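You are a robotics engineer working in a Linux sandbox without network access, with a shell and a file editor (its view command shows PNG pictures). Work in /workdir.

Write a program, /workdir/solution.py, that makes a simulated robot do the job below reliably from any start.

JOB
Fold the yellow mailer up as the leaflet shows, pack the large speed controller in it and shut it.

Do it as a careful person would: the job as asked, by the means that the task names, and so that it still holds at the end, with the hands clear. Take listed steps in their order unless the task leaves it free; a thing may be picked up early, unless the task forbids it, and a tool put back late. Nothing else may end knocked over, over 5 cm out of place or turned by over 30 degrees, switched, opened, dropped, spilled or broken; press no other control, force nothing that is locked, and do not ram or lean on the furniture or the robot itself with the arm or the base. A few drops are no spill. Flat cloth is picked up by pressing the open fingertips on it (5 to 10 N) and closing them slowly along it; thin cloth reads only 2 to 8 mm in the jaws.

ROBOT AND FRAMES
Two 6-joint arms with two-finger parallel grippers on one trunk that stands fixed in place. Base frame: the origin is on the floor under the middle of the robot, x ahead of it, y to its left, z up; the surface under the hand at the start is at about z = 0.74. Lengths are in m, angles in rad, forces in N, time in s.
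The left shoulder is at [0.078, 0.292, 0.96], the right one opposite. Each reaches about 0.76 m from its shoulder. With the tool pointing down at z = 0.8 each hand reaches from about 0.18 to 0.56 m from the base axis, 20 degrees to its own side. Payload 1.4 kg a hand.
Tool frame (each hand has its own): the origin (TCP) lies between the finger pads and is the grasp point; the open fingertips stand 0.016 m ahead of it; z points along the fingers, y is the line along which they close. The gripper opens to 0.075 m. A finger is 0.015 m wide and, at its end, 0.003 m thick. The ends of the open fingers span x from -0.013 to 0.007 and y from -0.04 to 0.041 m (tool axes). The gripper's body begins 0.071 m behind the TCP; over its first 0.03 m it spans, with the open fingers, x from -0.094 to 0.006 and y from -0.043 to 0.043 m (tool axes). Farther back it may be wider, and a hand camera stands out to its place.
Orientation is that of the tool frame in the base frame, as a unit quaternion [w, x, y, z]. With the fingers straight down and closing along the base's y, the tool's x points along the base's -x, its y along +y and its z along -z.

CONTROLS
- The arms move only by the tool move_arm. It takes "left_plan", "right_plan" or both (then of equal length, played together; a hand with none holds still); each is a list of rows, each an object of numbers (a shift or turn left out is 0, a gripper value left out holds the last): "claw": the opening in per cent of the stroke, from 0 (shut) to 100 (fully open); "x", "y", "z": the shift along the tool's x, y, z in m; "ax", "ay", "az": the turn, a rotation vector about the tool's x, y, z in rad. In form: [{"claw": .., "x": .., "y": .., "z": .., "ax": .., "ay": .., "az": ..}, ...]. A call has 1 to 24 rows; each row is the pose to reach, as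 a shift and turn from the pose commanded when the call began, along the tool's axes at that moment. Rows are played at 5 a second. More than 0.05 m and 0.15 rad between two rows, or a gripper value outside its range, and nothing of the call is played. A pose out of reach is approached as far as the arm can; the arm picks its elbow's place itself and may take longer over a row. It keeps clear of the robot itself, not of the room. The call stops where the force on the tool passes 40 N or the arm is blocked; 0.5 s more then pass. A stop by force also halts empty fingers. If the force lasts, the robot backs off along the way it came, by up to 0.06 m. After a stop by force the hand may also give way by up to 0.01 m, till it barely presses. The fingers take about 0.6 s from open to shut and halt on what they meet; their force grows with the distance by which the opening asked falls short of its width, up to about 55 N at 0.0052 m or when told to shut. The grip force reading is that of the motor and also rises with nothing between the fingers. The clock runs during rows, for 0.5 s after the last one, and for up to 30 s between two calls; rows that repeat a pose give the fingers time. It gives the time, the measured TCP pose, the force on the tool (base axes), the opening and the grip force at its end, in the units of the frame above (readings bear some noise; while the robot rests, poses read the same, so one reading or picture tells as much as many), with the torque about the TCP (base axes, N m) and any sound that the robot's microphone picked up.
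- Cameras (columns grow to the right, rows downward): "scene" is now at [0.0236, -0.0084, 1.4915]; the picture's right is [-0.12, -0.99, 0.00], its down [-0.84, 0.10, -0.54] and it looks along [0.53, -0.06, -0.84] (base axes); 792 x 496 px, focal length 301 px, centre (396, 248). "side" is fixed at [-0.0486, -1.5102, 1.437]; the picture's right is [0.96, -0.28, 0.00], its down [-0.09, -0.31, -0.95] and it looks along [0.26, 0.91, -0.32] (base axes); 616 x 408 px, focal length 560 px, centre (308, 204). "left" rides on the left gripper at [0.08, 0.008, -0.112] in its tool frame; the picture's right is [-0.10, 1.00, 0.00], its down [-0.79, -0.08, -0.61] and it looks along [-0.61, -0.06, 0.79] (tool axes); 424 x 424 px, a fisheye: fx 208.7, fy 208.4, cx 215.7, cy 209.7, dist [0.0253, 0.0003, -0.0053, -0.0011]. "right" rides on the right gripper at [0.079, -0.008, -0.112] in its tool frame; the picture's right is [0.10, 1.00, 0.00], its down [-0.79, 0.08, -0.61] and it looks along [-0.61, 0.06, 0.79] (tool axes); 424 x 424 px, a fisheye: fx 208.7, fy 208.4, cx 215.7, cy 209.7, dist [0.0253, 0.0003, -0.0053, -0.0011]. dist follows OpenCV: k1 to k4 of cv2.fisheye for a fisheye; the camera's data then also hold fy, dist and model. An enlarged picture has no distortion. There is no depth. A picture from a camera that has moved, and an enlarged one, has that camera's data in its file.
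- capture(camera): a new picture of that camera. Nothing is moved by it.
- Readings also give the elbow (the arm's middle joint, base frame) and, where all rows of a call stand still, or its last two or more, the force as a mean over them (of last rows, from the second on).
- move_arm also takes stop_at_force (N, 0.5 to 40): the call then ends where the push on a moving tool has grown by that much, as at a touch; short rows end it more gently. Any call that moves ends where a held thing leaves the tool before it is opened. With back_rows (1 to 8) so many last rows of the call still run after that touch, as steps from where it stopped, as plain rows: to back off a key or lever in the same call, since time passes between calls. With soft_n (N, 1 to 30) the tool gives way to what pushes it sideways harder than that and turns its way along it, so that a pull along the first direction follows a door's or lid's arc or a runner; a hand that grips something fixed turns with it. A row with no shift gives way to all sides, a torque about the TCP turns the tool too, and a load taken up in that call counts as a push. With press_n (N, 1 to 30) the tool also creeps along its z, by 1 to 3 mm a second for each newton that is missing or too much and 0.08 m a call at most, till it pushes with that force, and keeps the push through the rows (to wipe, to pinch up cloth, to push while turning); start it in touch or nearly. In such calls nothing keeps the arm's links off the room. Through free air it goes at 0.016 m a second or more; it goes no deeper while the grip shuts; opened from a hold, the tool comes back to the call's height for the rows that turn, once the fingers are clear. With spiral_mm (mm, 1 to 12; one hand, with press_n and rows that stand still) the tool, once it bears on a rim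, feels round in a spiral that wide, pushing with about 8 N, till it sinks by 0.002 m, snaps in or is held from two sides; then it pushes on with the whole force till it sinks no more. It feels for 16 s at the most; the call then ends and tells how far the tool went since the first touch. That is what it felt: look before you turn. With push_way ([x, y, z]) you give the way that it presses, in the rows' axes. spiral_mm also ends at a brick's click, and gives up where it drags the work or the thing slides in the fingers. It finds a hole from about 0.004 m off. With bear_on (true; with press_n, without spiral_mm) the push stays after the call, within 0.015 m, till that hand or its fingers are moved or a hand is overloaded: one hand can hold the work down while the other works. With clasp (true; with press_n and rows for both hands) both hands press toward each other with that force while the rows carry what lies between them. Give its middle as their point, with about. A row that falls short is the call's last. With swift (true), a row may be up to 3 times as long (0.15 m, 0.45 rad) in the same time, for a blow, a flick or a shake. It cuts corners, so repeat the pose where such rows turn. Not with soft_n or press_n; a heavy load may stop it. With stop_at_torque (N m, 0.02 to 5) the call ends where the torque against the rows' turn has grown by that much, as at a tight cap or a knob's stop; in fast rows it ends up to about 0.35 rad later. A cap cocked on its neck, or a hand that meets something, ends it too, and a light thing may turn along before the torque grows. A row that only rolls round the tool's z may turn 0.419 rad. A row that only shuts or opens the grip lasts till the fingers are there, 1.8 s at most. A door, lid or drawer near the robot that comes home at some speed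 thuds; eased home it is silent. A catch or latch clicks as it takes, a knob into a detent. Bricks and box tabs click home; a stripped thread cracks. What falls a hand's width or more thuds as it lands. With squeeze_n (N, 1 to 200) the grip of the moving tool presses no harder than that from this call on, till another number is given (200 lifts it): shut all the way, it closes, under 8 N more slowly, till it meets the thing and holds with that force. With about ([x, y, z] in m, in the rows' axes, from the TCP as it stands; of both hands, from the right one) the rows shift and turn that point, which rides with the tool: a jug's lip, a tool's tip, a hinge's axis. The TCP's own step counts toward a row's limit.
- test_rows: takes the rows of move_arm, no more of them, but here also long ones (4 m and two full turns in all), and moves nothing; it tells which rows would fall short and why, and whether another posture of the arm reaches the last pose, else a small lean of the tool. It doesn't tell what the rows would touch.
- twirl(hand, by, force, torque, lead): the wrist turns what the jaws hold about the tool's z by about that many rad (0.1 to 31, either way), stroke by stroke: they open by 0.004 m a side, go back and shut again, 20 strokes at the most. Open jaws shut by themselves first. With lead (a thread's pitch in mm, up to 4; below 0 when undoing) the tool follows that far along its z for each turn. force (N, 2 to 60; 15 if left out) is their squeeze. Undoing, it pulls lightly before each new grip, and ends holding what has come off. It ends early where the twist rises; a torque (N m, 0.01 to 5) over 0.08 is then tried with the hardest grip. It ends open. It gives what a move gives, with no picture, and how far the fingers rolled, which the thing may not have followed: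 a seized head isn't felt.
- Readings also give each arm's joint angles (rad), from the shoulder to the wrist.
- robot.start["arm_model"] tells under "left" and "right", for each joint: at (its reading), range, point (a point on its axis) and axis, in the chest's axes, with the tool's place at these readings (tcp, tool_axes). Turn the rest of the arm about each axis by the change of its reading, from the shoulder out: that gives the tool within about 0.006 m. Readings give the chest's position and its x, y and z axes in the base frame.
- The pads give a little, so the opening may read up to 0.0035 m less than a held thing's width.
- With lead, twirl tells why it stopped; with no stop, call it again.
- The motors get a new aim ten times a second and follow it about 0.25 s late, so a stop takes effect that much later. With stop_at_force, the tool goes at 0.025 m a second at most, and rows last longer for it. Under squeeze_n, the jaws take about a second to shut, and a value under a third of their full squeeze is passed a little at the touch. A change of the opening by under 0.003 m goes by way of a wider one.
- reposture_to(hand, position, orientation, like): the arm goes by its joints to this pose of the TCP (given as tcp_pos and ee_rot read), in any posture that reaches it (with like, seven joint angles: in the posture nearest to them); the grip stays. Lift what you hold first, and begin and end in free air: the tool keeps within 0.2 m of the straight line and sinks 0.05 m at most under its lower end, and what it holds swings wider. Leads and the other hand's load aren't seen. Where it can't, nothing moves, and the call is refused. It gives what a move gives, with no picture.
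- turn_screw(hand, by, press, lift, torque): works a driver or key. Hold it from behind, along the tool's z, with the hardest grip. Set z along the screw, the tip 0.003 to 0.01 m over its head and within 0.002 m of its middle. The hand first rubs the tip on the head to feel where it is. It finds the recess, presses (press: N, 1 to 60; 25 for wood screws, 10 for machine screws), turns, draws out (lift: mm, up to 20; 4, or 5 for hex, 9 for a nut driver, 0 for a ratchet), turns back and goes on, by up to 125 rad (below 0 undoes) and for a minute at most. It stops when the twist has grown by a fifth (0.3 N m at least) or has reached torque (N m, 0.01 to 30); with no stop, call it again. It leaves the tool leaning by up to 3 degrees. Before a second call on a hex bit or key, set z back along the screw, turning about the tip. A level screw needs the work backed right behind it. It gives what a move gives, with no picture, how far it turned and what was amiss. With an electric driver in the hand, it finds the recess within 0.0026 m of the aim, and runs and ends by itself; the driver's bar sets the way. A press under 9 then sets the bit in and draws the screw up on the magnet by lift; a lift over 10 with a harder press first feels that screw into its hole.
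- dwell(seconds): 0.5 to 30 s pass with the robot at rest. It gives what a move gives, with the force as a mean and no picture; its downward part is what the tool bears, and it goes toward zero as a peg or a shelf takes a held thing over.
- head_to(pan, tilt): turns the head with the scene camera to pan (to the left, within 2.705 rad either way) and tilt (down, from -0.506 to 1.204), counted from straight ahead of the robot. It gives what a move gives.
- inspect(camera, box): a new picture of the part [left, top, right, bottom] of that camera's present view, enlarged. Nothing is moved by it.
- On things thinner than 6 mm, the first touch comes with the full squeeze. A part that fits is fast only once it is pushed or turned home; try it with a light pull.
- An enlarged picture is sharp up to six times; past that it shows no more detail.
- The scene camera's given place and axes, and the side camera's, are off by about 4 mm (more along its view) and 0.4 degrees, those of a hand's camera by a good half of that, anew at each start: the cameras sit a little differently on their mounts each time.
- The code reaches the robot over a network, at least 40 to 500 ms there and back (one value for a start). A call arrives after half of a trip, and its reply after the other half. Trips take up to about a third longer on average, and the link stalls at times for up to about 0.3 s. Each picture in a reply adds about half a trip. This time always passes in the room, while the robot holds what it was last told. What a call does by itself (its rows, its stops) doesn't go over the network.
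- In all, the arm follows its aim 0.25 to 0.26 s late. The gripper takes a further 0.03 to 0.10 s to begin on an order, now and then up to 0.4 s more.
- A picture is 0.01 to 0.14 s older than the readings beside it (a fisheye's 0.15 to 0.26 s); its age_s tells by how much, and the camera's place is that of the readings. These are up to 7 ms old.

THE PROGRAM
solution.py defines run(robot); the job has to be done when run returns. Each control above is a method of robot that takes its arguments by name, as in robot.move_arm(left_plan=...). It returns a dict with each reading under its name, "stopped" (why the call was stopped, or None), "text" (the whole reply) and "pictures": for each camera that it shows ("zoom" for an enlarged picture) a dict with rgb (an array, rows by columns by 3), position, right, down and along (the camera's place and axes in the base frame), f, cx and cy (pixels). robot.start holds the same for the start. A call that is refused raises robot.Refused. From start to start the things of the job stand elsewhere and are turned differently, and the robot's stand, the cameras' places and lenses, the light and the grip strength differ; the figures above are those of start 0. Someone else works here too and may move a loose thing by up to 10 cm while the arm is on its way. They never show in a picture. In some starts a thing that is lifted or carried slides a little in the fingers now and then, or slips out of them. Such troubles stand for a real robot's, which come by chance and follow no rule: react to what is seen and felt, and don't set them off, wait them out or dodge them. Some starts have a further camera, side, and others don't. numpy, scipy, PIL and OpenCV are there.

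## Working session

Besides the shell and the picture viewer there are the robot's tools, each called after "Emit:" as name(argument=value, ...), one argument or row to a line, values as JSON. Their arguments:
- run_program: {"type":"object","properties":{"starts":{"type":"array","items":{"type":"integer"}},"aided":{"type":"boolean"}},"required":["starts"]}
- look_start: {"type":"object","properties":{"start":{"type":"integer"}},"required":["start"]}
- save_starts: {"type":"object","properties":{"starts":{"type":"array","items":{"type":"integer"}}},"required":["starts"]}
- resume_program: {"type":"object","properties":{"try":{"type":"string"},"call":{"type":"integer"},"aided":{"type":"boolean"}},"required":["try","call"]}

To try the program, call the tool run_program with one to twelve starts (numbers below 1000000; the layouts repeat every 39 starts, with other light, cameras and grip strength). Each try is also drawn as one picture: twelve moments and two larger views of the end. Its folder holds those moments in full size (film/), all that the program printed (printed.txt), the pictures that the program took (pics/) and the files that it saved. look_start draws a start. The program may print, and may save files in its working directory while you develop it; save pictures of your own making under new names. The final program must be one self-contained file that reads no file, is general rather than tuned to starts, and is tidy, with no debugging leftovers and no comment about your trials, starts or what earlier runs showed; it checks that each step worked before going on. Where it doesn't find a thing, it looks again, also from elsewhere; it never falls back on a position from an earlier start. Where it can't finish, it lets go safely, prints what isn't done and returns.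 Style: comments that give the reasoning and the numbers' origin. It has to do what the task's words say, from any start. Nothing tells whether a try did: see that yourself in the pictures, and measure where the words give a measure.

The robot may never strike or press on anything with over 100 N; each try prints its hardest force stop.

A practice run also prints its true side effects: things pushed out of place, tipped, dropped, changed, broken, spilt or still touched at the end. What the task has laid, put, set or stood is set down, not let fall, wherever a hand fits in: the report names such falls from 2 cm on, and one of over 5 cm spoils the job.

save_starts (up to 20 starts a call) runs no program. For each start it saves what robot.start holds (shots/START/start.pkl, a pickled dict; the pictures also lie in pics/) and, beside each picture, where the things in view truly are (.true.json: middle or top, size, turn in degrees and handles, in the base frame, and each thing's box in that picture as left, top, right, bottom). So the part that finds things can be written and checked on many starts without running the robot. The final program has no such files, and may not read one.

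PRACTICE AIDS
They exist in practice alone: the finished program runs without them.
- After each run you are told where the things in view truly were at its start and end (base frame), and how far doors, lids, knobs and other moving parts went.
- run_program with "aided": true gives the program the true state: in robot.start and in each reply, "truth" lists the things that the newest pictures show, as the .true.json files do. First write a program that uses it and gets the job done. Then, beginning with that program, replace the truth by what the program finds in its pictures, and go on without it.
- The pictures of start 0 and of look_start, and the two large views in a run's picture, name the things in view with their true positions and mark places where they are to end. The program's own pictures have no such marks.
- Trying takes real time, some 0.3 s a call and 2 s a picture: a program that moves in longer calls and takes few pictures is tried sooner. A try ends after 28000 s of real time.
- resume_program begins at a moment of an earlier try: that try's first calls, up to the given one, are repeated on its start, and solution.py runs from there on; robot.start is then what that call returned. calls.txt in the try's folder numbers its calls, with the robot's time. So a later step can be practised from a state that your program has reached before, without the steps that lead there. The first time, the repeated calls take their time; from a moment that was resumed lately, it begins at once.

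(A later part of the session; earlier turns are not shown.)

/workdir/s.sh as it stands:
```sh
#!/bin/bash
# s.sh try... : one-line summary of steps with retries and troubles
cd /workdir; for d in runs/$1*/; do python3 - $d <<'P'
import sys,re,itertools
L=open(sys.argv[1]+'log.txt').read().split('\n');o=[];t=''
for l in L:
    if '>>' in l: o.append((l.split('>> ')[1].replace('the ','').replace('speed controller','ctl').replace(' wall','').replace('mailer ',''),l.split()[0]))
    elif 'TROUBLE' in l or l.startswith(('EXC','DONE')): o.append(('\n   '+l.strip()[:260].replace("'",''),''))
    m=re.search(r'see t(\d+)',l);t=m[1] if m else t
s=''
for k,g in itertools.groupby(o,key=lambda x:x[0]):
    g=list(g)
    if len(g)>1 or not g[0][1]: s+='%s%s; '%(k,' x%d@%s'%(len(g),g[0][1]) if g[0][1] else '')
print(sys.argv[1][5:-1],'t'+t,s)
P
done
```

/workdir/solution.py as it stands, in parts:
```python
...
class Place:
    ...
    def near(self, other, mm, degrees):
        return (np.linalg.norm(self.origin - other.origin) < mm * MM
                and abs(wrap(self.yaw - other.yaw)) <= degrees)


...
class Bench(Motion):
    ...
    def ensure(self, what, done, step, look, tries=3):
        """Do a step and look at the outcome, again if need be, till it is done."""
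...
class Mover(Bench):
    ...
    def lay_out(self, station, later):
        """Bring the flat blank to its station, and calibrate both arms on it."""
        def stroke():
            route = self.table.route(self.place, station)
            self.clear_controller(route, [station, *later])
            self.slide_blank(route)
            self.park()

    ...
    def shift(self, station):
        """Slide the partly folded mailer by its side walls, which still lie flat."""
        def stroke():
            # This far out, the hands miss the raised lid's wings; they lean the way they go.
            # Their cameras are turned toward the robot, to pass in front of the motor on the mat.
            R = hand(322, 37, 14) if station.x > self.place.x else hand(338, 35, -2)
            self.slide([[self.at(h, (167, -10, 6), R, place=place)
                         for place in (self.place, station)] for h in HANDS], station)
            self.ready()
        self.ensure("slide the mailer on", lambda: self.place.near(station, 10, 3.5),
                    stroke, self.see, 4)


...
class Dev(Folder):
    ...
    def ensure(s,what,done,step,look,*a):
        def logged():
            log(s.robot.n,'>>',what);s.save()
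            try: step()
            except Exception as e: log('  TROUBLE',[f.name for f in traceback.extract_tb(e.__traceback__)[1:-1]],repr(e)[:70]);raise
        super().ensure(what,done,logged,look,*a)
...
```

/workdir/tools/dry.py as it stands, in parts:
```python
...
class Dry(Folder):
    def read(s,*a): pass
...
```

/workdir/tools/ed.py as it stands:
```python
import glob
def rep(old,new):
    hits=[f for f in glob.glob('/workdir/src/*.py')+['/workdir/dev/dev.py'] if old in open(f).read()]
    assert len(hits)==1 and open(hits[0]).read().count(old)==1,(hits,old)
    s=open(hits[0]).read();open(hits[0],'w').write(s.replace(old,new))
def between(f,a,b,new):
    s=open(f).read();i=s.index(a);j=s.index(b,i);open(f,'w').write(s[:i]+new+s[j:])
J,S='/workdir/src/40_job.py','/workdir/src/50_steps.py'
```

Emit:
run_program(
  starts=[1895,2124,2113,2118,2126,2133,2143,2137],
  aided=true,
)

```text
start 1895: the program ran to its end; ended at 1299 s after 538 calls; force stops 0; side effects: none; picture: runs/123_start1895/film.png
truly, at the start (base frame, m): yellow mailer middle [0.326, 0.329, 0.741], turned -105.0 degrees; large speed controller middle [0.286, -0.036, 0.758], turned -164.0 degrees; yellow mailer inside top [0.33, 0.328, 0.743], turned -105.0 degrees; yellow mailer right inner wall middle [0.281, 0.166, 0.741], turned to -0.0 degrees (shut 90.0, open 0.0); yellow mailer right wall top middle [0.289, 0.194, 0.741], turned to -0.0 degrees (shut 90.0, open 0.0); yellow mailer left front ear middle [0.279, 0.448, 0.741], turned to -0.0 degrees (shut 90.0, open 0.0); yellow mailer front wall middle [0.251, 0.349, 0.741], turned to 0.0 degrees (shut 90.0, open 0.0); yellow mailer right outer wall middle [0.297, 0.223, 0.741], turned to -0.0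 degrees (shut 90.0, open 0.0); yellow mailer left outer wall middle [0.355, 0.435, 0.741], turned to -0.0 degrees (shut 90.0, open 0.0); yellow mailer left wall top middle [0.363, 0.463, 0.741], turned to -0.0 degrees (shut 90.0, open 0.0); yellow mailer right back ear middle [0.373, 0.21, 0.741], turned to 0.0 degrees (shut 90.0, open 0.0); yellow mailer left inner wall middle [0.371, 0.491, 0.741], turned to -0.0 degrees (shut 90.0, open 0.0); orange plug middle [0.267, -0.199, 0.746], turned 0.0 degrees; yellow mailer right front ear middle [0.225, 0.251, 0.741], turned to -0.0 degrees (shut 90.0, open 0.0); red plug middle [0.212, -0.201, 0.746], turned 0.0 degrees; blue plug middle [0.322, -0.199, 0.746], turned 0.0 degrees
truly, at the end (base frame, m): yellow mailer middle [0.401, 0.092, 0.741], turned -84.0 degrees; large speed controller middle [0.405, 0.09, 0.761], turned 95.0 degrees; yellow mailer inside top [0.405, 0.093, 0.743], turned -84.0 degrees; orange plug middle [0.267, -0.431, 0.746], turned 180.0 degrees; orange lead middle [0.27, -0.315, 0.743]; blue plug middle [0.322, -0.431, 0.746], turned 180.0 degrees; blue lead middle [0.325, -0.315, 0.743]; red plug middle [0.212, -0.429, 0.746], turned 180.0 degrees; red lead middle [0.215, -0.315, 0.743]; orange plug middle [0.267, -0.199, 0.746], turned 0.0 degrees; blue plug middle [0.322, -0.199, 0.746], turned 0.0 degrees; yellow mailer left wall top middle [0.392, 0.172, 0.795], turned to 86.1 degrees (shut 90.0, open 0.0); red plug middle [0.212, -0.201, 0.746], turned 0.0 degrees; yellow mailer left front ear middle [0.363, 0.169, 0.767], turned to 89.4 degrees (shut 90.0, open 0.0); yellow mailer left outer wall middle [0.392, 0.175, 0.768], turned to 89.5 degrees (shut 90.0, open 0.0); yellow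 mailer left inner wall middle [0.393, 0.168, 0.769], turned to 93.1 degrees (shut 90.0, open 0.0)
truly, parts that move: yellow mailer right inner wall turns from 90 (shut) to 0 (open) degrees: -0 at the start, -0 to 109 on the way, 93.7 at the end; yellow mailer right wall top turns from 90 (shut) to 0 (open) degrees: -0 at the start, -3.4 to 98.6 on the way, 85.5 at the end; yellow mailer left front ear turns from 90 (shut) to 0 (open) degrees: -0 at the start, -28.1 to 150.2 on the way, 89.4 at the end; yellow mailer front wall turns from 90 (shut) to 0 (open) degrees: 0 at the start, 0 to 147 on the way, 89.2 at the end; yellow mailer right outer wall turns from 90 (shut) to 0 (open) degrees: -0 at the start, -1.4 to 90.5 on the way, 89.5 at the end; yellow mailer left outer wall turns from 90 (shut) to 0 (open) degrees: -0 at the start, -1.3 to 90.4 on the way, 89.5 at the end; yellow mailer left wall top turns from 90 (shut) to 0 (open) degrees: -0 at the start, -2.9 to 98.9 on the way, 86.1 at the end; yellow mailer right back ear turns from 90 (shut) to 0 (open) degrees: 0 at the start, -22.6 to 154 on the way, 89.4 at the end

start 2124: the program ran to its end; ended at 1287 s after 502 calls; force stops 1, the hardest at 40 N; side effects: none; picture: runs/123_start2124/film.png
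truly, at the start (base frame, m): yellow mailer middle [0.345, 0.229, 0.741], turned -25.0 degrees; large speed controller middle [0.305, -0.109, 0.758], turned 91.0 degrees; yellow mailer inside top [0.347, 0.232, 0.743], turned -25.0 degrees; yellow mailer left back ear middle [0.285, 0.341, 0.741], turned to 0.0 degrees (shut 90.0, open 0.0); yellow mailer left lid wing middle [0.328, 0.408, 0.741], turned to 0.0 degrees (shut 90.0, open 0.0); yellow mailer back wall middle [0.378, 0.3, 0.741], turned to -0.0 degrees (shut 90.0, open 0.0); yellow mailer lid middle [0.41, 0.369, 0.741], turned to -0.0 degrees (shut 90.0, open 0.0); yellow mailer left outer wall middle [0.245, 0.275, 0.741], turned to -0.0 degrees (shut 90.0, open 0.0); yellow mailer left wall top middle [0.218, 0.288, 0.741], turned to -0.0 degrees (shut 90.0, open 0.0); yellow mailer left inner wall middle [0.192, 0.3, 0.741], turned to -0.0 degrees (shut 90.0, open 0.0); yellow mailer tuck flap middle [0.441, 0.435, 0.741], turned to -0.0 degrees (shut 90.0, open 0.0); yellow mailer front wall middle [0.312, 0.158, 0.741], turned to 0.0 degrees (shut 90.0, open 0.0); yellow mailer right lid wing middle [0.493, 0.331, 0.741], turned to 0.0 degrees (shut 90.0, open 0.0); yellow mailer right front ear middle [0.405, 0.116, 0.741], turned to -0.0 degrees (shut 90.0, open 0.0); yellow mailer right back ear middle [0.47, 0.255, 0.741], turned to 0.0 degrees (shut 90.0, open 0.0); yellow mailer left front ear middle [0.22, 0.202, 0.741], turned to -0.0 degrees (shut 90.0, open 0.0)
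truly, at the end (base frame, m): yellow mailer middle [0.398, 0.085, 0.741], turned -83.0 degrees; large speed controller middle [0.412, 0.087, 0.761], turned 9.0 degrees; yellow mailer inside top [0.402, 0.085, 0.743], turned -83.0 degrees; orange plug middle [0.267, -0.431, 0.746], turned 180.0 degrees; blue plug middle [0.322, -0.431, 0.746], turned 180.0 degrees; orange lead middle [0.27, -0.315, 0.743]; red plug middle [0.212, -0.429, 0.746], turned 180.0 degrees; blue lead middle [0.325, -0.315, 0.743]; red lead middle [0.215, -0.315, 0.743]; orange plug middle [0.267, -0.199, 0.746], turned 0.0 degrees; blue plug middle [0.322, -0.199, 0.746], turned 0.0 degrees; red plug middle [0.212, -0.201, 0.746], turned 0.0 degrees; yellow mailer left wall top middle [0.388, 0.164, 0.795], turned to 85.7 degrees (shut 90.0, open 0.0); yellow mailer left front ear middle [0.358, 0.161, 0.767], turned to 89.4 degrees (shut 90.0, open 0.0); yellow mailer left outer wall middle [0.387, 0.168, 0.768], turned to 89.5 degrees (shut 90.0, open 0.0); yellow mailer left inner wall middle [0.388, 0.161, 0.769], turned to 93.5 degrees (shut 90.0, open 0.0)
truly, parts that move: yellow mailer left back ear turns from 90 (shut) to 0 (open) degrees: 0 at the start, -24.1 to 156.1 on the way, 89.4 at the end; yellow mailer left lid wing turns from 90 (shut) to 0 (open) degrees: 0 at the start, 0 to 167.5 on the way, 95.1 at the end; yellow mailer back wall turns from 90 (shut) to 0 (open) degrees: -0 at the start, -0 to 146.7 on the way, 91.3 at the end; yellow mailer lid turns from 90 (shut) to 0 (open) degrees: -0 at the start, -4.1 to 91.4 on the way, 91.2 at the end; yellow mailer left outer wall turns from 90 (shut) to 0 (open) degrees: -0 at the start, -1 to 90.5 on the way, 89.5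 at the end; yellow mailer left wall top turns from 90 (shut) to 0 (open) degrees: -0 at the start, -2.5 to 99.1 on the way, 85.7 at the end; yellow mailer left inner wall turns from 90 (shut) to 0 (open) degrees: -0 at the start, -0 to 107.9 on the way, 93.5 at the end; yellow mailer tuck flap turns from 90 (shut) to 0 (open) degrees: -0 at the start, -5.1 to 119.2 on the way, 88.3 at the end

start 2113: the program ran to its end; ended at 1242 s after 526 calls; force stops 1, the hardest at 40 N; side effects: none; picture: runs/123_start2113/film.png
truly, at the start (base frame, m): yellow mailer middle [0.386, 0.234, 0.741], turned 4.0 degrees; large speed controller middle [0.467, -0.082, 0.758], turned -104.0 degrees; yellow mailer inside top [0.385, 0.238, 0.743], turned 4.0 degrees; orange plug middle [0.317, -0.431, 0.746], turned 180.0 degrees; yellow mailer left back ear middle [0.279, 0.303, 0.741], turned to 0.0 degrees (shut 90.0, open 0.0); red plug middle [0.262, -0.429, 0.746], turned 180.0 degrees; orange lead middle [0.32, -0.315, 0.743]; red lead middle [0.265, -0.315, 0.743]; blue plug middle [0.372, -0.431, 0.746], turned 180.0 degrees; yellow mailer left wall top middle [0.246, 0.225, 0.741], turned to -0.0 degrees (shut 90.0, open 0.0); yellow mailer left outer wall middle [0.276, 0.227, 0.741], turned to -0.0 degrees (shut 90.0, open 0.0); blue lead middle [0.375, -0.315, 0.743]; yellow mailer left inner wall middle [0.217, 0.223, 0.741], turned to -0.0 degrees (shut 90.0, open 0.0); yellow mailer left lid wing middle [0.285, 0.383, 0.741], turned to 0.0 degrees (shut 90.0, open 0.0); yellow mailer back wall middle [0.381, 0.312, 0.741], turned to -0.0 degrees (shut 90.0, open 0.0); yellow mailer left front ear middle [0.289, 0.151, 0.741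], turned to -0.0 degrees (shut 90.0, open 0.0)
truly, at the end (base frame, m): yellow mailer middle [0.394, 0.099, 0.741], turned -82.0 degrees; large speed controller middle [0.395, 0.097, 0.761], turned -171.0 degrees; yellow mailer inside top [0.398, 0.1, 0.743], turned -82.0 degrees; red plug middle [0.262, -0.429, 0.746], turned 180.0 degrees; red lead middle [0.265, -0.315, 0.743]; orange plug middle [0.317, -0.431, 0.746], turned 180.0 degrees; orange lead middle [0.32, -0.315, 0.743]; blue plug middle [0.372, -0.431, 0.746], turned 180.0 degrees; blue lead middle [0.375, -0.315, 0.743]; red plug middle [0.262, -0.201, 0.746], turned 0.0 degrees; yellow mailer left wall top middle [0.382, 0.179, 0.795], turned to 86.3 degrees (shut 90.0, open 0.0); orange plug middle [0.317, -0.199, 0.746], turned 0.0 degrees; yellow mailer left front ear middle [0.353, 0.174, 0.767], turned to 89.4 degrees (shut 90.0, open 0.0); blue plug middle [0.372, -0.199, 0.746], turned 0.0 degrees; yellow mailer left outer wall middle [0.382, 0.182, 0.768], turned to 89.5 degrees (shut 90.0, open 0.0); yellow mailer left inner wall middle [0.383, 0.175, 0.769], turned to 92.9 degrees (shut 90.0, open 0.0)
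truly, parts that move: yellow mailer left back ear turns from 90 (shut) to 0 (open) degrees: 0 at the start, -27.1 to 154.6 on the way, 89.4 at the end; yellow mailer left wall top turns from 90 (shut) to 0 (open) degrees: -0 at the start, -3 to 98.6 on the way, 86.3 at the end; yellow mailer left outer wall turns from 90 (shut) to 0 (open) degrees: -0 at the start, -1.4 to 90.5 on the way, 89.5 at the end; yellow mailer left inner wall turns from 90 (shut) to 0 (open) degrees: -0 at the start, -0.1 to 98 on the way, 92.9 at the end; yellow mailer left lid wing turns from 90 (shut) to 0 (open) degrees: 0 at the start, 0 to 168.4 on the way, 94.2 at the end; yellow mailer back wall turns from 90 (shut) to 0 (open) degrees: -0 at the start, -0 to 147.7 on the way, 91.4 at the end; yellow mailer left front ear turns from 90 (shut) to 0 (open) degrees: -0 at the start, -27.9 to 149.6 on the way, 89.4 at the end; yellow mailer lid turns from 90 (shut) to 0 (open) degrees: -0 at the start, -3.5 to 91.3 on the way, 91.1 at the end

start 2118: the program ran to its end; ended at 1294 s after 531 calls; force stops 0; side effects: none; picture: runs/123_start2118/film.png
truly, at the start (base frame, m): yellow mailer middle [0.383, 0.34, 0.741], turned -114.0 degrees; large speed controller middle [0.47, -0.037, 0.758], turned -162.0 degrees; yellow mailer inside top [0.387, 0.338, 0.743], turned -114.0 degrees; orange lead middle [0.32, -0.315, 0.743]; yellow mailer front wall middle [0.312, 0.371, 0.741], turned to 0.0 degrees (shut 90.0, open 0.0); red lead middle [0.265, -0.315, 0.743]; blue lead middle [0.375, -0.315, 0.743]; orange plug middle [0.317, -0.431, 0.746], turned -180.0 degrees; red plug middle [0.262, -0.429, 0.746], turned -180.0 degrees; blue plug middle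 [0.372, -0.431, 0.746], turned -180.0 degrees; yellow mailer right front ear middle [0.271, 0.278, 0.741], turned to -0.0 degrees (shut 90.0, open 0.0); yellow mailer left front ear middle [0.355, 0.464, 0.741], turned to -0.0 degrees (shut 90.0, open 0.0); yellow mailer right outer wall middle [0.338, 0.239, 0.741], turned to -0.0 degrees (shut 90.0, open 0.0); orange plug middle [0.317, -0.198, 0.746], turned 0.0 degrees; yellow mailer left outer wall middle [0.428, 0.44, 0.741], turned to -0.0 degrees (shut 90.0, open 0.0); yellow mailer right wall top middle [0.326, 0.212, 0.741], turned to -0.0 degrees (shut 90.0, open 0.0)
truly, at the end (base frame, m): yellow mailer middle [0.399, 0.091, 0.741], turned -82.0 degrees; large speed controller middle [0.405, 0.09, 0.761], turned -172.0 degrees; yellow mailer inside top [0.403, 0.092, 0.743], turned -82.0 degrees; red plug middle [0.262, -0.429, 0.746], turned -180.0 degrees; red lead middle [0.265, -0.315, 0.743]; orange plug middle [0.317, -0.431, 0.746], turned -180.0 degrees; orange lead middle [0.32, -0.315, 0.743]; blue plug middle [0.372, -0.431, 0.746], turned -180.0 degrees; blue lead middle [0.375, -0.315, 0.743]; red plug middle [0.262, -0.201, 0.746], turned 0.0 degrees; orange plug middle [0.317, -0.198, 0.746], turned 0.0 degrees; yellow mailer left wall top middle [0.389, 0.171, 0.795], turned to 85.3 degrees (shut 90.0, open 0.0); blue plug middle [0.372, -0.198, 0.746], turned 0.0 degrees; yellow mailer left front ear middle [0.359, 0.167, 0.767], turned to 89.4 degrees (shut 90.0, open 0.0); yellow mailer left outer wall middle [0.388, 0.174, 0.768], turned to 89.5 degrees (shut 90.0, open 0.0); yellow mailer left inner wall middle [0.389, 0.167, 0.769], turned to 93.9 degrees (shut 90.0, open 0.0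)
truly, parts that move: yellow mailer front wall turns from 90 (shut) to 0 (open) degrees: 0 at the start, 0 to 147.2 on the way, 87.8 at the end; yellow mailer right front ear turns from 90 (shut) to 0 (open) degrees: -0 at the start, -29 to 152.1 on the way, 89.4 at the end; yellow mailer left front ear turns from 90 (shut) to 0 (open) degrees: -0 at the start, -29 to 152.1 on the way, 89.4 at the end; yellow mailer right outer wall turns from 90 (shut) to 0 (open) degrees: -0 at the start, -1.7 to 90.5 on the way, 89.5 at the end; yellow mailer left outer wall turns from 90 (shut) to 0 (open) degrees: -0 at the start, -1.5 to 90.5 on the way, 89.5 at the end; yellow mailer right wall top turns from 90 (shut) to 0 (open) degrees: -0 at the start, -4 to 99 on the way, 85.4 at the end; yellow mailer right back ear turns from 90 (shut) to 0 (open) degrees: 0 at the start, -46.9 to 153 on the way, 89.4 at the end; yellow mailer back wall turns from 90 (shut) to 0 (open) degrees: -0 at the start, -0 to 153.4 on the way, 91.4 at the end

start 2126: the program ran to its end; ended at 1236 s after 510 calls; force stops 0; side effects: none; picture: runs/123_start2126/film.png
truly, at the start (base frame, m): yellow mailer middle [0.301, 0.225, 0.741], turned -112.0 degrees; large speed controller middle [0.5, 0.01, 0.758], turned 150.0 degrees; yellow mailer inside top [0.305, 0.224, 0.743], turned -112.0 degrees; orange lead middle [0.32, -0.315, 0.743]; yellow mailer left front ear middle [0.268, 0.348, 0.741], turned to -0.0 degrees (shut 90.0, open 0.0); red lead middle [0.265, -0.315, 0.743]; yellow mailer left outer wall middle [0.342, 0.327, 0.741], turned to -0.0 degrees (shut 90.0, open 0.0); orange plug middle [0.317, -0.431, 0.746], turned -180.0 degrees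; blue lead middle [0.375, -0.315, 0.743]; red plug middle [0.262, -0.429, 0.746], turned -180.0 degrees; yellow mailer left wall top middle [0.353, 0.355, 0.741], turned to -0.0 degrees (shut 90.0, open 0.0); blue plug middle [0.372, -0.431, 0.746], turned -180.0 degrees; yellow mailer front wall middle [0.229, 0.254, 0.741], turned to 0.0 degrees (shut 90.0, open 0.0); yellow mailer left inner wall middle [0.364, 0.382, 0.741], turned to -0.0 degrees (shut 90.0, open 0.0); yellow mailer left back ear middle [0.41, 0.292, 0.741], turned to 0.0 degrees (shut 90.0, open 0.0); yellow mailer back wall middle [0.374, 0.196, 0.741], turned to -0.0 degrees (shut 90.0, open 0.0)
truly, at the end (base frame, m): yellow mailer middle [0.396, 0.088, 0.741], turned -83.0 degrees; large speed controller middle [0.406, 0.084, 0.761], turned 99.0 degrees; yellow mailer inside top [0.4, 0.089, 0.743], turned -83.0 degrees; red plug middle [0.262, -0.429, 0.746], turned -180.0 degrees; orange plug middle [0.317, -0.431, 0.746], turned -180.0 degrees; red lead middle [0.265, -0.315, 0.743]; orange lead middle [0.32, -0.315, 0.743]; blue plug middle [0.372, -0.431, 0.746], turned -180.0 degrees; blue lead middle [0.375, -0.315, 0.743]; red plug middle [0.262, -0.201, 0.746], turned 0.0 degrees; yellow mailer left wall top middle [0.386, 0.168, 0.795], turned to 85.5 degrees (shut 90.0, open 0.0); orange plug middle [0.317, -0.198, 0.746], turned 0.0 degrees; blue plug middle [0.372, -0.198, 0.746], turned 0.0 degrees; yellow mailer left front ear middle [0.357, 0.164, 0.767], turned to 89.4 degrees (shut 90.0, open 0.0); yellow mailer left outer wall middle [0.386, 0.171, 0.768], turned to 89.5 degrees (shut 90.0, open 0.0); yellow mailer left inner wall middle [0.387, 0.164, 0.769], turned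 to 93.7 degrees (shut 90.0, open 0.0)
truly, parts that move: yellow mailer left front ear turns from 90 (shut) to 0 (open) degrees: -0 at the start, -27.9 to 152.4 on the way, 89.4 at the end; yellow mailer left outer wall turns from 90 (shut) to 0 (open) degrees: -0 at the start, -1.2 to 90.5 on the way, 89.5 at the end; yellow mailer left wall top turns from 90 (shut) to 0 (open) degrees: -0 at the start, -2.6 to 99.1 on the way, 85.5 at the end; yellow mailer front wall turns from 90 (shut) to 0 (open) degrees: 0 at the start, 0 to 146.8 on the way, 89.1 at the end; yellow mailer left inner wall turns from 90 (shut) to 0 (open) degrees: -0 at the start, -0 to 102.7 on the way, 93.7 at the end; yellow mailer left back ear turns from 90 (shut) to 0 (open) degrees: 0 at the start, -43 to 156.1 on the way, 89.4 at the end; yellow mailer back wall turns from 90 (shut) to 0 (open) degrees: -0 at the start, -0 to 152.4 on the way, 91.4 at the end; yellow mailer lid turns from 90 (shut) to 0 (open) degrees: -0 at the start, -4.2 to 91.3 on the way, 91.1 at the end

start 2133: the program ran to its end; ended at 1151 s after 493 calls; force stops 0; side effects: none; picture: runs/123_start2133/film.png
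truly, at the start (base frame, m): yellow mailer middle [0.368, 0.196, 0.741], turned -56.0 degrees; large speed controller middle [0.555, 0.081, 0.758], turned 168.0 degrees; yellow mailer inside top [0.371, 0.198, 0.743], turned -56.0 degrees; yellow mailer left outer wall middle [0.307, 0.287, 0.741], turned to -0.0 degrees (shut 90.0, open 0.0); yellow mailer left wall top middle [0.29, 0.312, 0.741], turned to -0.0 degrees (shut 90.0, open 0.0); yellow mailer left front ear middle [0.247, 0.238, 0.741], turned to -0.0 degrees (shut 90.0, open 0.0); yellow mailer left inner wall middle [0.274, 0.336, 0.741], turned to -0.0 degrees (shut 90.0, open 0.0); yellow mailer left back ear middle [0.375, 0.323, 0.741], turned to 0.0 degrees (shut 90.0, open 0.0); yellow mailer right front ear middle [0.36, 0.068, 0.741], turned to -0.0 degrees (shut 90.0, open 0.0); yellow mailer front wall middle [0.303, 0.153, 0.741], turned to 0.0 degrees (shut 90.0, open 0.0); yellow mailer back wall middle [0.433, 0.239, 0.741], turned to -0.0 degrees (shut 90.0, open 0.0); red plug middle [0.312, -0.201, 0.746], turned 0.0 degrees; yellow mailer left lid wing middle [0.447, 0.357, 0.741], turned to 0.0 degrees (shut 90.0, open 0.0); yellow mailer right wall top middle [0.445, 0.079, 0.741], turned to -0.0 degrees (shut 90.0, open 0.0); yellow mailer right outer wall middle [0.429, 0.104, 0.741], turned to -0.0 degrees (shut 90.0, open 0.0); orange plug middle [0.367, -0.199, 0.746], turned 0.0 degrees
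truly, at the end (base frame, m): yellow mailer middle [0.398, 0.091, 0.741], turned -84.0 degrees; large speed controller middle [0.406, 0.087, 0.761], turned -171.0 degrees; yellow mailer inside top [0.402, 0.091, 0.743], turned -84.0 degrees; red plug middle [0.312, -0.429, 0.746], turned 180.0 degrees; red lead middle [0.315, -0.315, 0.743]; orange plug middle [0.367, -0.431, 0.746], turned 180.0 degrees; orange lead middle [0.37, -0.315, 0.743]; blue plug middle [0.422, -0.431, 0.746], turned 180.0 degrees; blue lead middle [0.425, -0.315, 0.743]; red plug middle [0.312, -0.201, 0.746], turned 0.0 degrees; yellow mailer left wall top middle [0.389, 0.17, 0.795], turned to 85.3 degrees (shut 90.0, open 0.0); orange plug middle [0.367, -0.199, 0.746], turned 0.0 degrees; yellow mailer left front ear middle [0.36, 0.167, 0.767], turned to 89.4 degrees (shut 90.0, open 0.0); yellow mailer left outer wall middle [0.389, 0.174, 0.768], turned to 89.5 degrees (shut 90.0, open 0.0); yellow mailer left inner wall middle [0.39, 0.167, 0.769], turned to 93.9 degrees (shut 90.0, open 0.0); yellow mailer left lid wing middle [0.391, 0.161, 0.773], turned to 93.7 degrees (shut 90.0, open 0.0)
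truly, parts that move: yellow mailer left outer wall turns from 90 (shut) to 0 (open) degrees: -0 at the start, -1.2 to 90.5 on the way, 89.5 at the end; yellow mailer left wall top turns from 90 (shut) to 0 (open) degrees: -0 at the start, -2.8 to 98.9 on the way, 85.3 at the end; yellow mailer left front ear turns from 90 (shut) to 0 (open) degrees: -0 at the start, -27.9 to 150.5 on the way, 89.4 at the end; yellow mailer left inner wall turns from 90 (shut) to 0 (open) degrees: -0 at the start, -0.1 to 105.5 on the way, 93.9 at the end; yellow mailer left back ear turns from 90 (shut) to 0 (open) degrees: 0 at the start, -26.2 to 155.7 on the way, 89.4 at the end; yellow mailer right front ear turns from 90 (shut) to 0 (open) degrees: -0 at the start, -27.9 to 150.1 on the way, 89.4 at the end; yellow mailer front wall turns from 90 (shut) to 0 (open) degrees: 0 at the start, 0 to 146.8 on the way, 89 at the end; yellow mailer back wall turns from 90 (shut) to 0 (open) degrees: -0 at the start, -0 to 147.5 on the way, 91.4 at the end

start 2143: the program ran to its end; ended at 1354 s after 562 calls; force stops 1, the hardest at 40 N; side effects: none; picture: runs/123_start2143/film.png
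truly, at the start (base frame, m): yellow mailer middle [0.369, 0.15, 0.741], turned 7.0 degrees; large speed controller middle [0.354, -0.073, 0.758], turned -14.0 degrees; yellow mailer inside top [0.369, 0.154, 0.743], turned 7.0 degrees; yellow mailer left lid wing middle [0.26, 0.293, 0.741], turned to 0.0 degrees (shut 90.0, open 0.0); yellow mailer left back ear middle [0.258, 0.214, 0.741], turned to 0.0 degrees (shut 90.0, open 0.0); yellow mailer lid middle [0.351, 0.303, 0.741], turned to -0.0 degrees (shut 90.0, open 0.0); yellow mailer back wall middle [0.36, 0.228, 0.741], turned to -0.0 degrees (shut 90.0, open 0.0); yellow mailer left front ear middle [0.277, 0.062, 0.741], turned to -0.0 degrees (shut 90.0, open 0.0); yellow mailer tuck flap middle [0.342, 0.376, 0.741], turned to -0.0 degrees (shut 90.0, open 0.0); yellow mailer left outer wall middle [0.26, 0.137, 0.741], turned to -0.0 degrees (shut 90.0, open 0.0); yellow mailer left wall top middle [0.23, 0.133, 0.741], turned to -0.0 degrees (shut 90.0, open 0.0); yellow mailer front wall middle [0.378, 0.073, 0.741], turned to 0.0 degrees (shut 90.0, open 0.0); yellow mailer right lid wing middle [0.441, 0.315, 0.741], turned to 0.0 degrees (shut 90.0, open 0.0); orange plug middle [0.267, -0.199, 0.746], turned 0.0 degrees; yellow mailer left inner wall middle [0.201, 0.13, 0.741], turned to -0.0 degrees (shut 90.0, open 0.0); blue plug middle [0.322, -0.199, 0.746], turned 0.0 degrees
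truly, at the end (base frame, m): yellow mailer middle [0.4, 0.087, 0.741], turned -81.0 degrees; large speed controller middle [0.408, 0.087, 0.761], turned 11.0 degrees; yellow mailer inside top [0.404, 0.088, 0.743], turned -81.0 degrees; orange plug middle [0.267, -0.431, 0.746], turned 180.0 degrees; orange lead middle [0.27, -0.315, 0.743]; blue plug middle [0.322, -0.431, 0.746], turned 180.0 degrees; blue lead middle [0.325, -0.315, 0.743]; red plug middle [0.212, -0.429, 0.746], turned 180.0 degrees; red lead middle [0.215, -0.315, 0.743]; orange plug middle [0.267, -0.199, 0.746], turned 0.0 degrees; blue plug middle [0.322, -0.199, 0.746], turned 0.0 degrees; red plug middle [0.212, -0.201, 0.746], turned 0.0 degrees; yellow mailer left wall top middle [0.387, 0.166, 0.795], turned to 85.0 degrees (shut 90.0, open 0.0); yellow mailer left front ear middle [0.358, 0.162, 0.767], turned to 89.4 degrees (shut 90.0, open 0.0); yellow mailer left outer wall middle [0.387, 0.17, 0.768], turned to 89.5 degrees (shut 90.0, open 0.0); yellow mailer left inner wall middle [0.388, 0.163, 0.769], turned to 94.2 degrees (shut 90.0, open 0.0)
truly, parts that move: yellow mailer left lid wing turns from 90 (shut) to 0 (open) degrees: 0 at the start, 0 to 165.9 on the way, 94.3 at the end; yellow mailer left back ear turns from 90 (shut) to 0 (open) degrees: 0 at the start, -14.5 to 154.2 on the way, 89.4 at the end; yellow mailer lid turns from 90 (shut) to 0 (open) degrees: -0 at the start, -5.6 to 91.3 on the way, 91.1 at the end; yellow mailer back wall turns from 90 (shut) to 0 (open) degrees: -0 at the start, -0 to 143 on the way, 91.4 at the end; yellow mailer left front ear turns from 90 (shut) to 0 (open) degrees: -0 at the start, -27.9 to 150 on the way, 89.4 at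 the end; yellow mailer tuck flap turns from 90 (shut) to 0 (open) degrees: -0 at the start, -6.1 to 119 on the way, 88.4 at the end; yellow mailer left outer wall turns from 90 (shut) to 0 (open) degrees: -0 at the start, -0.8 to 90.5 on the way, 89.5 at the end; yellow mailer left wall top turns from 90 (shut) to 0 (open) degrees: -0 at the start, -2.3 to 99.1 on the way, 85 at the end

start 2137: the program ran to its end; ended at 1315 s after 514 calls; force stops 0; side effects: none; picture: runs/123_start2137/film.png
truly, at the start (base frame, m): yellow mailer middle [0.402, 0.069, 0.741], turned -73.0 degrees; large speed controller middle [0.542, -0.067, 0.758], turned 134.0 degrees; yellow mailer inside top [0.406, 0.07, 0.743], turned -73.0 degrees; yellow mailer left wall top middle [0.361, 0.203, 0.741], turned to -0.0 degrees (shut 90.0, open 0.0); yellow mailer left outer wall middle [0.37, 0.175, 0.741], turned to -0.0 degrees (shut 90.0, open 0.0); yellow mailer left inner wall middle [0.353, 0.231, 0.741], turned to -0.0 degrees (shut 90.0, open 0.0); yellow mailer left front ear middle [0.299, 0.145, 0.741], turned to -0.0 degrees (shut 90.0, open 0.0); yellow mailer right front ear middle [0.359, -0.051, 0.741], turned to -0.0 degrees (shut 90.0, open 0.0); yellow mailer left back ear middle [0.446, 0.189, 0.741], turned to 0.0 degrees (shut 90.0, open 0.0); red plug middle [0.362, -0.251, 0.746], turned 0.0 degrees; yellow mailer front wall middle [0.328, 0.047, 0.741], turned to 0.0 degrees (shut 90.0, open 0.0); yellow mailer right inner wall middle [0.452, -0.092, 0.741], turned to -0.0 degrees (shut 90.0, open 0.0); yellow mailer right wall top middle [0.443, -0.064, 0.741], turned to -0.0 degrees (shut 90.0, open 0.0); yellow mailer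 right outer wall middle [0.434, -0.036, 0.741], turned to -0.0 degrees (shut 90.0, open 0.0); orange plug middle [0.417, -0.248, 0.746], turned 0.0 degrees; yellow mailer back wall middle [0.477, 0.092, 0.741], turned to -0.0 degrees (shut 90.0, open 0.0)
truly, at the end (base frame, m): yellow mailer middle [0.398, 0.068, 0.741], turned -84.0 degrees; large speed controller middle [0.403, 0.068, 0.761], turned 97.0 degrees; yellow mailer inside top [0.402, 0.068, 0.743], turned -84.0 degrees; red lead middle [0.365, -0.365, 0.743]; red plug middle [0.362, -0.479, 0.746], turned -180.0 degrees; orange lead middle [0.42, -0.365, 0.743]; red plug middle [0.362, -0.251, 0.746], turned 0.0 degrees; orange plug middle [0.417, -0.481, 0.746], turned -180.0 degrees; orange plug middle [0.417, -0.248, 0.746], turned 0.0 degrees; blue lead middle [0.475, -0.365, 0.743]; yellow mailer left wall top middle [0.39, 0.147, 0.795], turned to 85.5 degrees (shut 90.0, open 0.0); blue plug middle [0.472, -0.481, 0.746], turned -180.0 degrees; yellow mailer left front ear middle [0.36, 0.144, 0.767], turned to 89.4 degrees (shut 90.0, open 0.0); blue plug middle [0.472, -0.248, 0.746], turned 0.0 degrees; yellow mailer left outer wall middle [0.389, 0.151, 0.768], turned to 89.5 degrees (shut 90.0, open 0.0); yellow mailer left inner wall middle [0.39, 0.144, 0.769], turned to 93.7 degrees (shut 90.0, open 0.0)
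truly, parts that move: yellow mailer left wall top turns from 90 (shut) to 0 (open) degrees: -0 at the start, -2.2 to 98.5 on the way, 85.5 at the end; yellow mailer left outer wall turns from 90 (shut) to 0 (open) degrees: -0 at the start, -0.8 to 90.5 on the way, 89.5 at the end; yellow mailer left inner wall turns from 90 (shut) to 0 (open) degrees: -0 at the start, -0 to 109.2 on the way, 93.7 at the end; yellow mailer left front ear turns from 90 (shut) to 0 (open) degrees: -0 at the start, -28.7 to 151.5 on the way, 89.4 at the end; yellow mailer right front ear turns from 90 (shut) to 0 (open) degrees: -0 at the start, -28.7 to 152.6 on the way, 89.4 at the end; yellow mailer left back ear turns from 90 (shut) to 0 (open) degrees: 0 at the start, -25.2 to 152.9 on the way, 89.4 at the end; yellow mailer front wall turns from 90 (shut) to 0 (open) degrees: 0 at the start, 0 to 147.1 on the way, 88.3 at the end; yellow mailer right inner wall turns from 90 (shut) to 0 (open) degrees: -0 at the start, -0 to 108.6 on the way, 94 at the end
```

```bash
cd /workdir && ./s.sh 123 | cut -c1-220; for d in runs/123_*/; do echo "$(basename $d) $(grep -A1 '>> slide the mailer on' $d/log.txt | grep see | cut -d' ' -f4-6 | tr '\n' '|') $(grep seen_lid $d/log.txt | tail -1 | cut -d' ' -f3-) $(grep '!!' $d/log.txt | grep -i 'force' | cut -c1-70)"; done; for d in runs/123_*/; do grep poke_ear $d/detail.txt | sed -n '2p;10p' | cut -d' ' -f3- | sed -E 's/ [LR]\[[^]]*\]/ /; s/m\[.*t0//' | tr '\n' '|'; echo; done
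```

```text
123_start1895 t1295 slide into reach x3@53; loosen back x2@119; pry up front x3@189; fold back x2@253; 
   DONE; 
123_start2113 t1238 slide into reach x2@51; pry up front x6@157; 
   DONE; 
123_start2118 t1290 slide into reach x3@52; pry up front x5@166; fold back x2@239; 
   DONE; 
123_start2124 t1282 pry up front x4@153; 
   DONE; 
123_start2126 t1232 pry up front x4@156; fold back x2@228; 
   DONE; 
123_start2133 t1146 pry up front x4@144; 
   DONE; 
123_start2137 t1310 pry up front x5@157; 
   DONE; 
123_start2143 t1349 slide into reach x2@50; pry up front x7@166; 
   DONE; 
123_start1895 0.354 0.079 -90.1|0.293 0.080 -90.4|0.388 0.088 -86.9| 89 {} 
123_start2113 0.348 0.077 -90.4|0.397 0.088 -87.1| 90 {}   !! 188 ['stopped in row 13 (left hand): the force on the tool passed
123_start2118 0.391 0.080 -86.0| 89 {} 
123_start2124 0.345 0.082 -89.4|0.294 0.083 -90.7|0.389 0.093 -87.4| 89 {}   !! 116 ['stopped in row 16 (left hand): the force on the tool passed
123_start2126 0.349 0.080 -90.7|0.340 0.079 -91.2|0.389 0.088 -86.7| 89 {} 
123_start2133 0.378 0.083 -89.8|0.350 0.081 -91.2|0.396 0.093 -87.5| 89 {} 
123_start2137 0.381 0.066 -89.7|0.377 0.065 -89.7|0.361 0.065 -89.1|0.394 0.064 -87.5| 89 {} 
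123_start2143 0.350 0.079 -90.3|0.351 0.078 -90.0|0.300 0.078 -89.8|0.392 0.088 -87.3| 89 {}   !! 194 ['stopped in row 13 (left hand): the force on the tool passed
lag[14  8 -2] f[4,-3,3]  B=84 rbe=10|lag[-14   4  -4] f[-5,-1,4]  lbe=12|
lag[12  4 -2] f[4,-4,3]  B=84 rbe=12|lag[-12   5   2] f[-4,0,3]  lbe=14|
lag[14  8 -1] f[5,-3,5]  B=86 rbe=8|lag[-15   6  -3] f[-5,1,3]  lbe=5|
lag[11  6  0] f[5,-3,5]  B=83 rbe=14|lag[-13   5  -1] f[-6,-1,3]  B=84 lbe=13|
lag[13  4 -3] f[4,-2,4]  rbe=9|lag[-14   7   0] f[-5,0,3]  lbe=6|
lag[12  4 -3] f[6,-2,3]  B=84 rbe=11|lag[-11   5  -2] f[-4,1,2]  B=80 lbe=19|
lag[14  6 -2] f[5,-3,4]  rbe=10|lag[-13   4  -3] f[-4,0,3]  B=85 lbe=11|
lag[13  5 -4] f[5,-2,3]  rbe=9|lag[-13   5   0] f[-4,0,3]  B=82 lbe=12|
```

```bash
cd /workdir && python3 - <<'E'
exec(open('tools/ed.py').read())
rep('''        def stroke():
            # This far out, the hands miss''','''        def stroke():
            slacks.pop(0)
            # This far out, the hands miss''')
rep('''        self.ensure("slide the mailer on", lambda: self.place.near(station, 10, 3.5),
                    stroke, self.see, 4)''','''        # If two strokes don't get it there (mm, degrees), the hands still reach it a little off.
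        slacks = [(10, 3.5)] * 2 + [(16, 6)] * 3
        self.ensure("slide the mailer on", lambda: self.place.near(station, *slacks[0]),
                    stroke, self.see, len(slacks) - 1)''')
E
cat src/*.py > solution.py; python3 -m py_compile solution.py; awk 'length>100' solution.py; python3 tools/dry.py 23 31 | cut -c1-200; diff old/solution_119.py solution.py; cp -r src old/src_124
```

```text
23 0.28,0.08 0.35,0.08 ctl(0.58,-0.10) s s s s s; 31 0.36,0.07 0.38,0.07 ctl(0.58,-0.10) s s s s; 
lim:park1103 1 [(1, 23)]
lim:calibrate1072 1 [(2, 31)]
1383c1383,1386
<         return Place(back, y, -90), Place(front, y, -90), Place(0.395, 0.065, -87)
---
>         # At the back ear, the right hand's camera comes low down as far as 320 mm from the middle,
>         # and a motor stands on the mat, 105 mm from its edge.
>         rest = Place(0.395, max(y, self.table.right + 0.225), -87)
>         return Place(back, y, -90), Place(front, y, -90), rest
1414a1418
>             slacks.pop(0)
1416c1420,1421
<             R = hand(360, 36, 14 if station.x > self.place.x else -2)
---
>             # Their cameras are turned toward the robot, to pass in front of the motor on the mat.
>             R = hand(322, 37, 14) if station.x > self.place.x else hand(338, 35, -2)
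1420,1421c1425,1428
<         self.ensure("slide the mailer on", lambda: self.place.near(station, 10, 3.5),
<                     stroke, self.see, 4)
---
>         # If two strokes don't get it there (mm, degrees), the hands still reach it a little off.
>         slacks = [(10, 3.5)] * 2 + [(16, 6)] * 3
>         self.ensure("slide the mailer on", lambda: self.place.near(station, *slacks[0]),
>                     stroke, self.see, len(slacks) - 1)
1656,1657c1663,1665
<         self.swing(self.beside(goal(0), (37, 0, 30)).but(R=goal(start).R))
<         self.move(80, [self.beside(goal(start), x * X) for x in (37, 3)], free=True)
---
>         # Farther out the hand keeps higher, or its camera would meet the motor on the mat.
>         self.swing(self.beside(goal(0), (37, 0, 48)).but(R=goal(start).R))
>         self.move(80, [self.beside(goal(start), x * X) for x in (25, 3)], free=True)
1662c1670
<                   + [self.beside(goal(70), 50 * X)])
---
>                   + [self.beside(goal(70), (50, 0, 20))])
```

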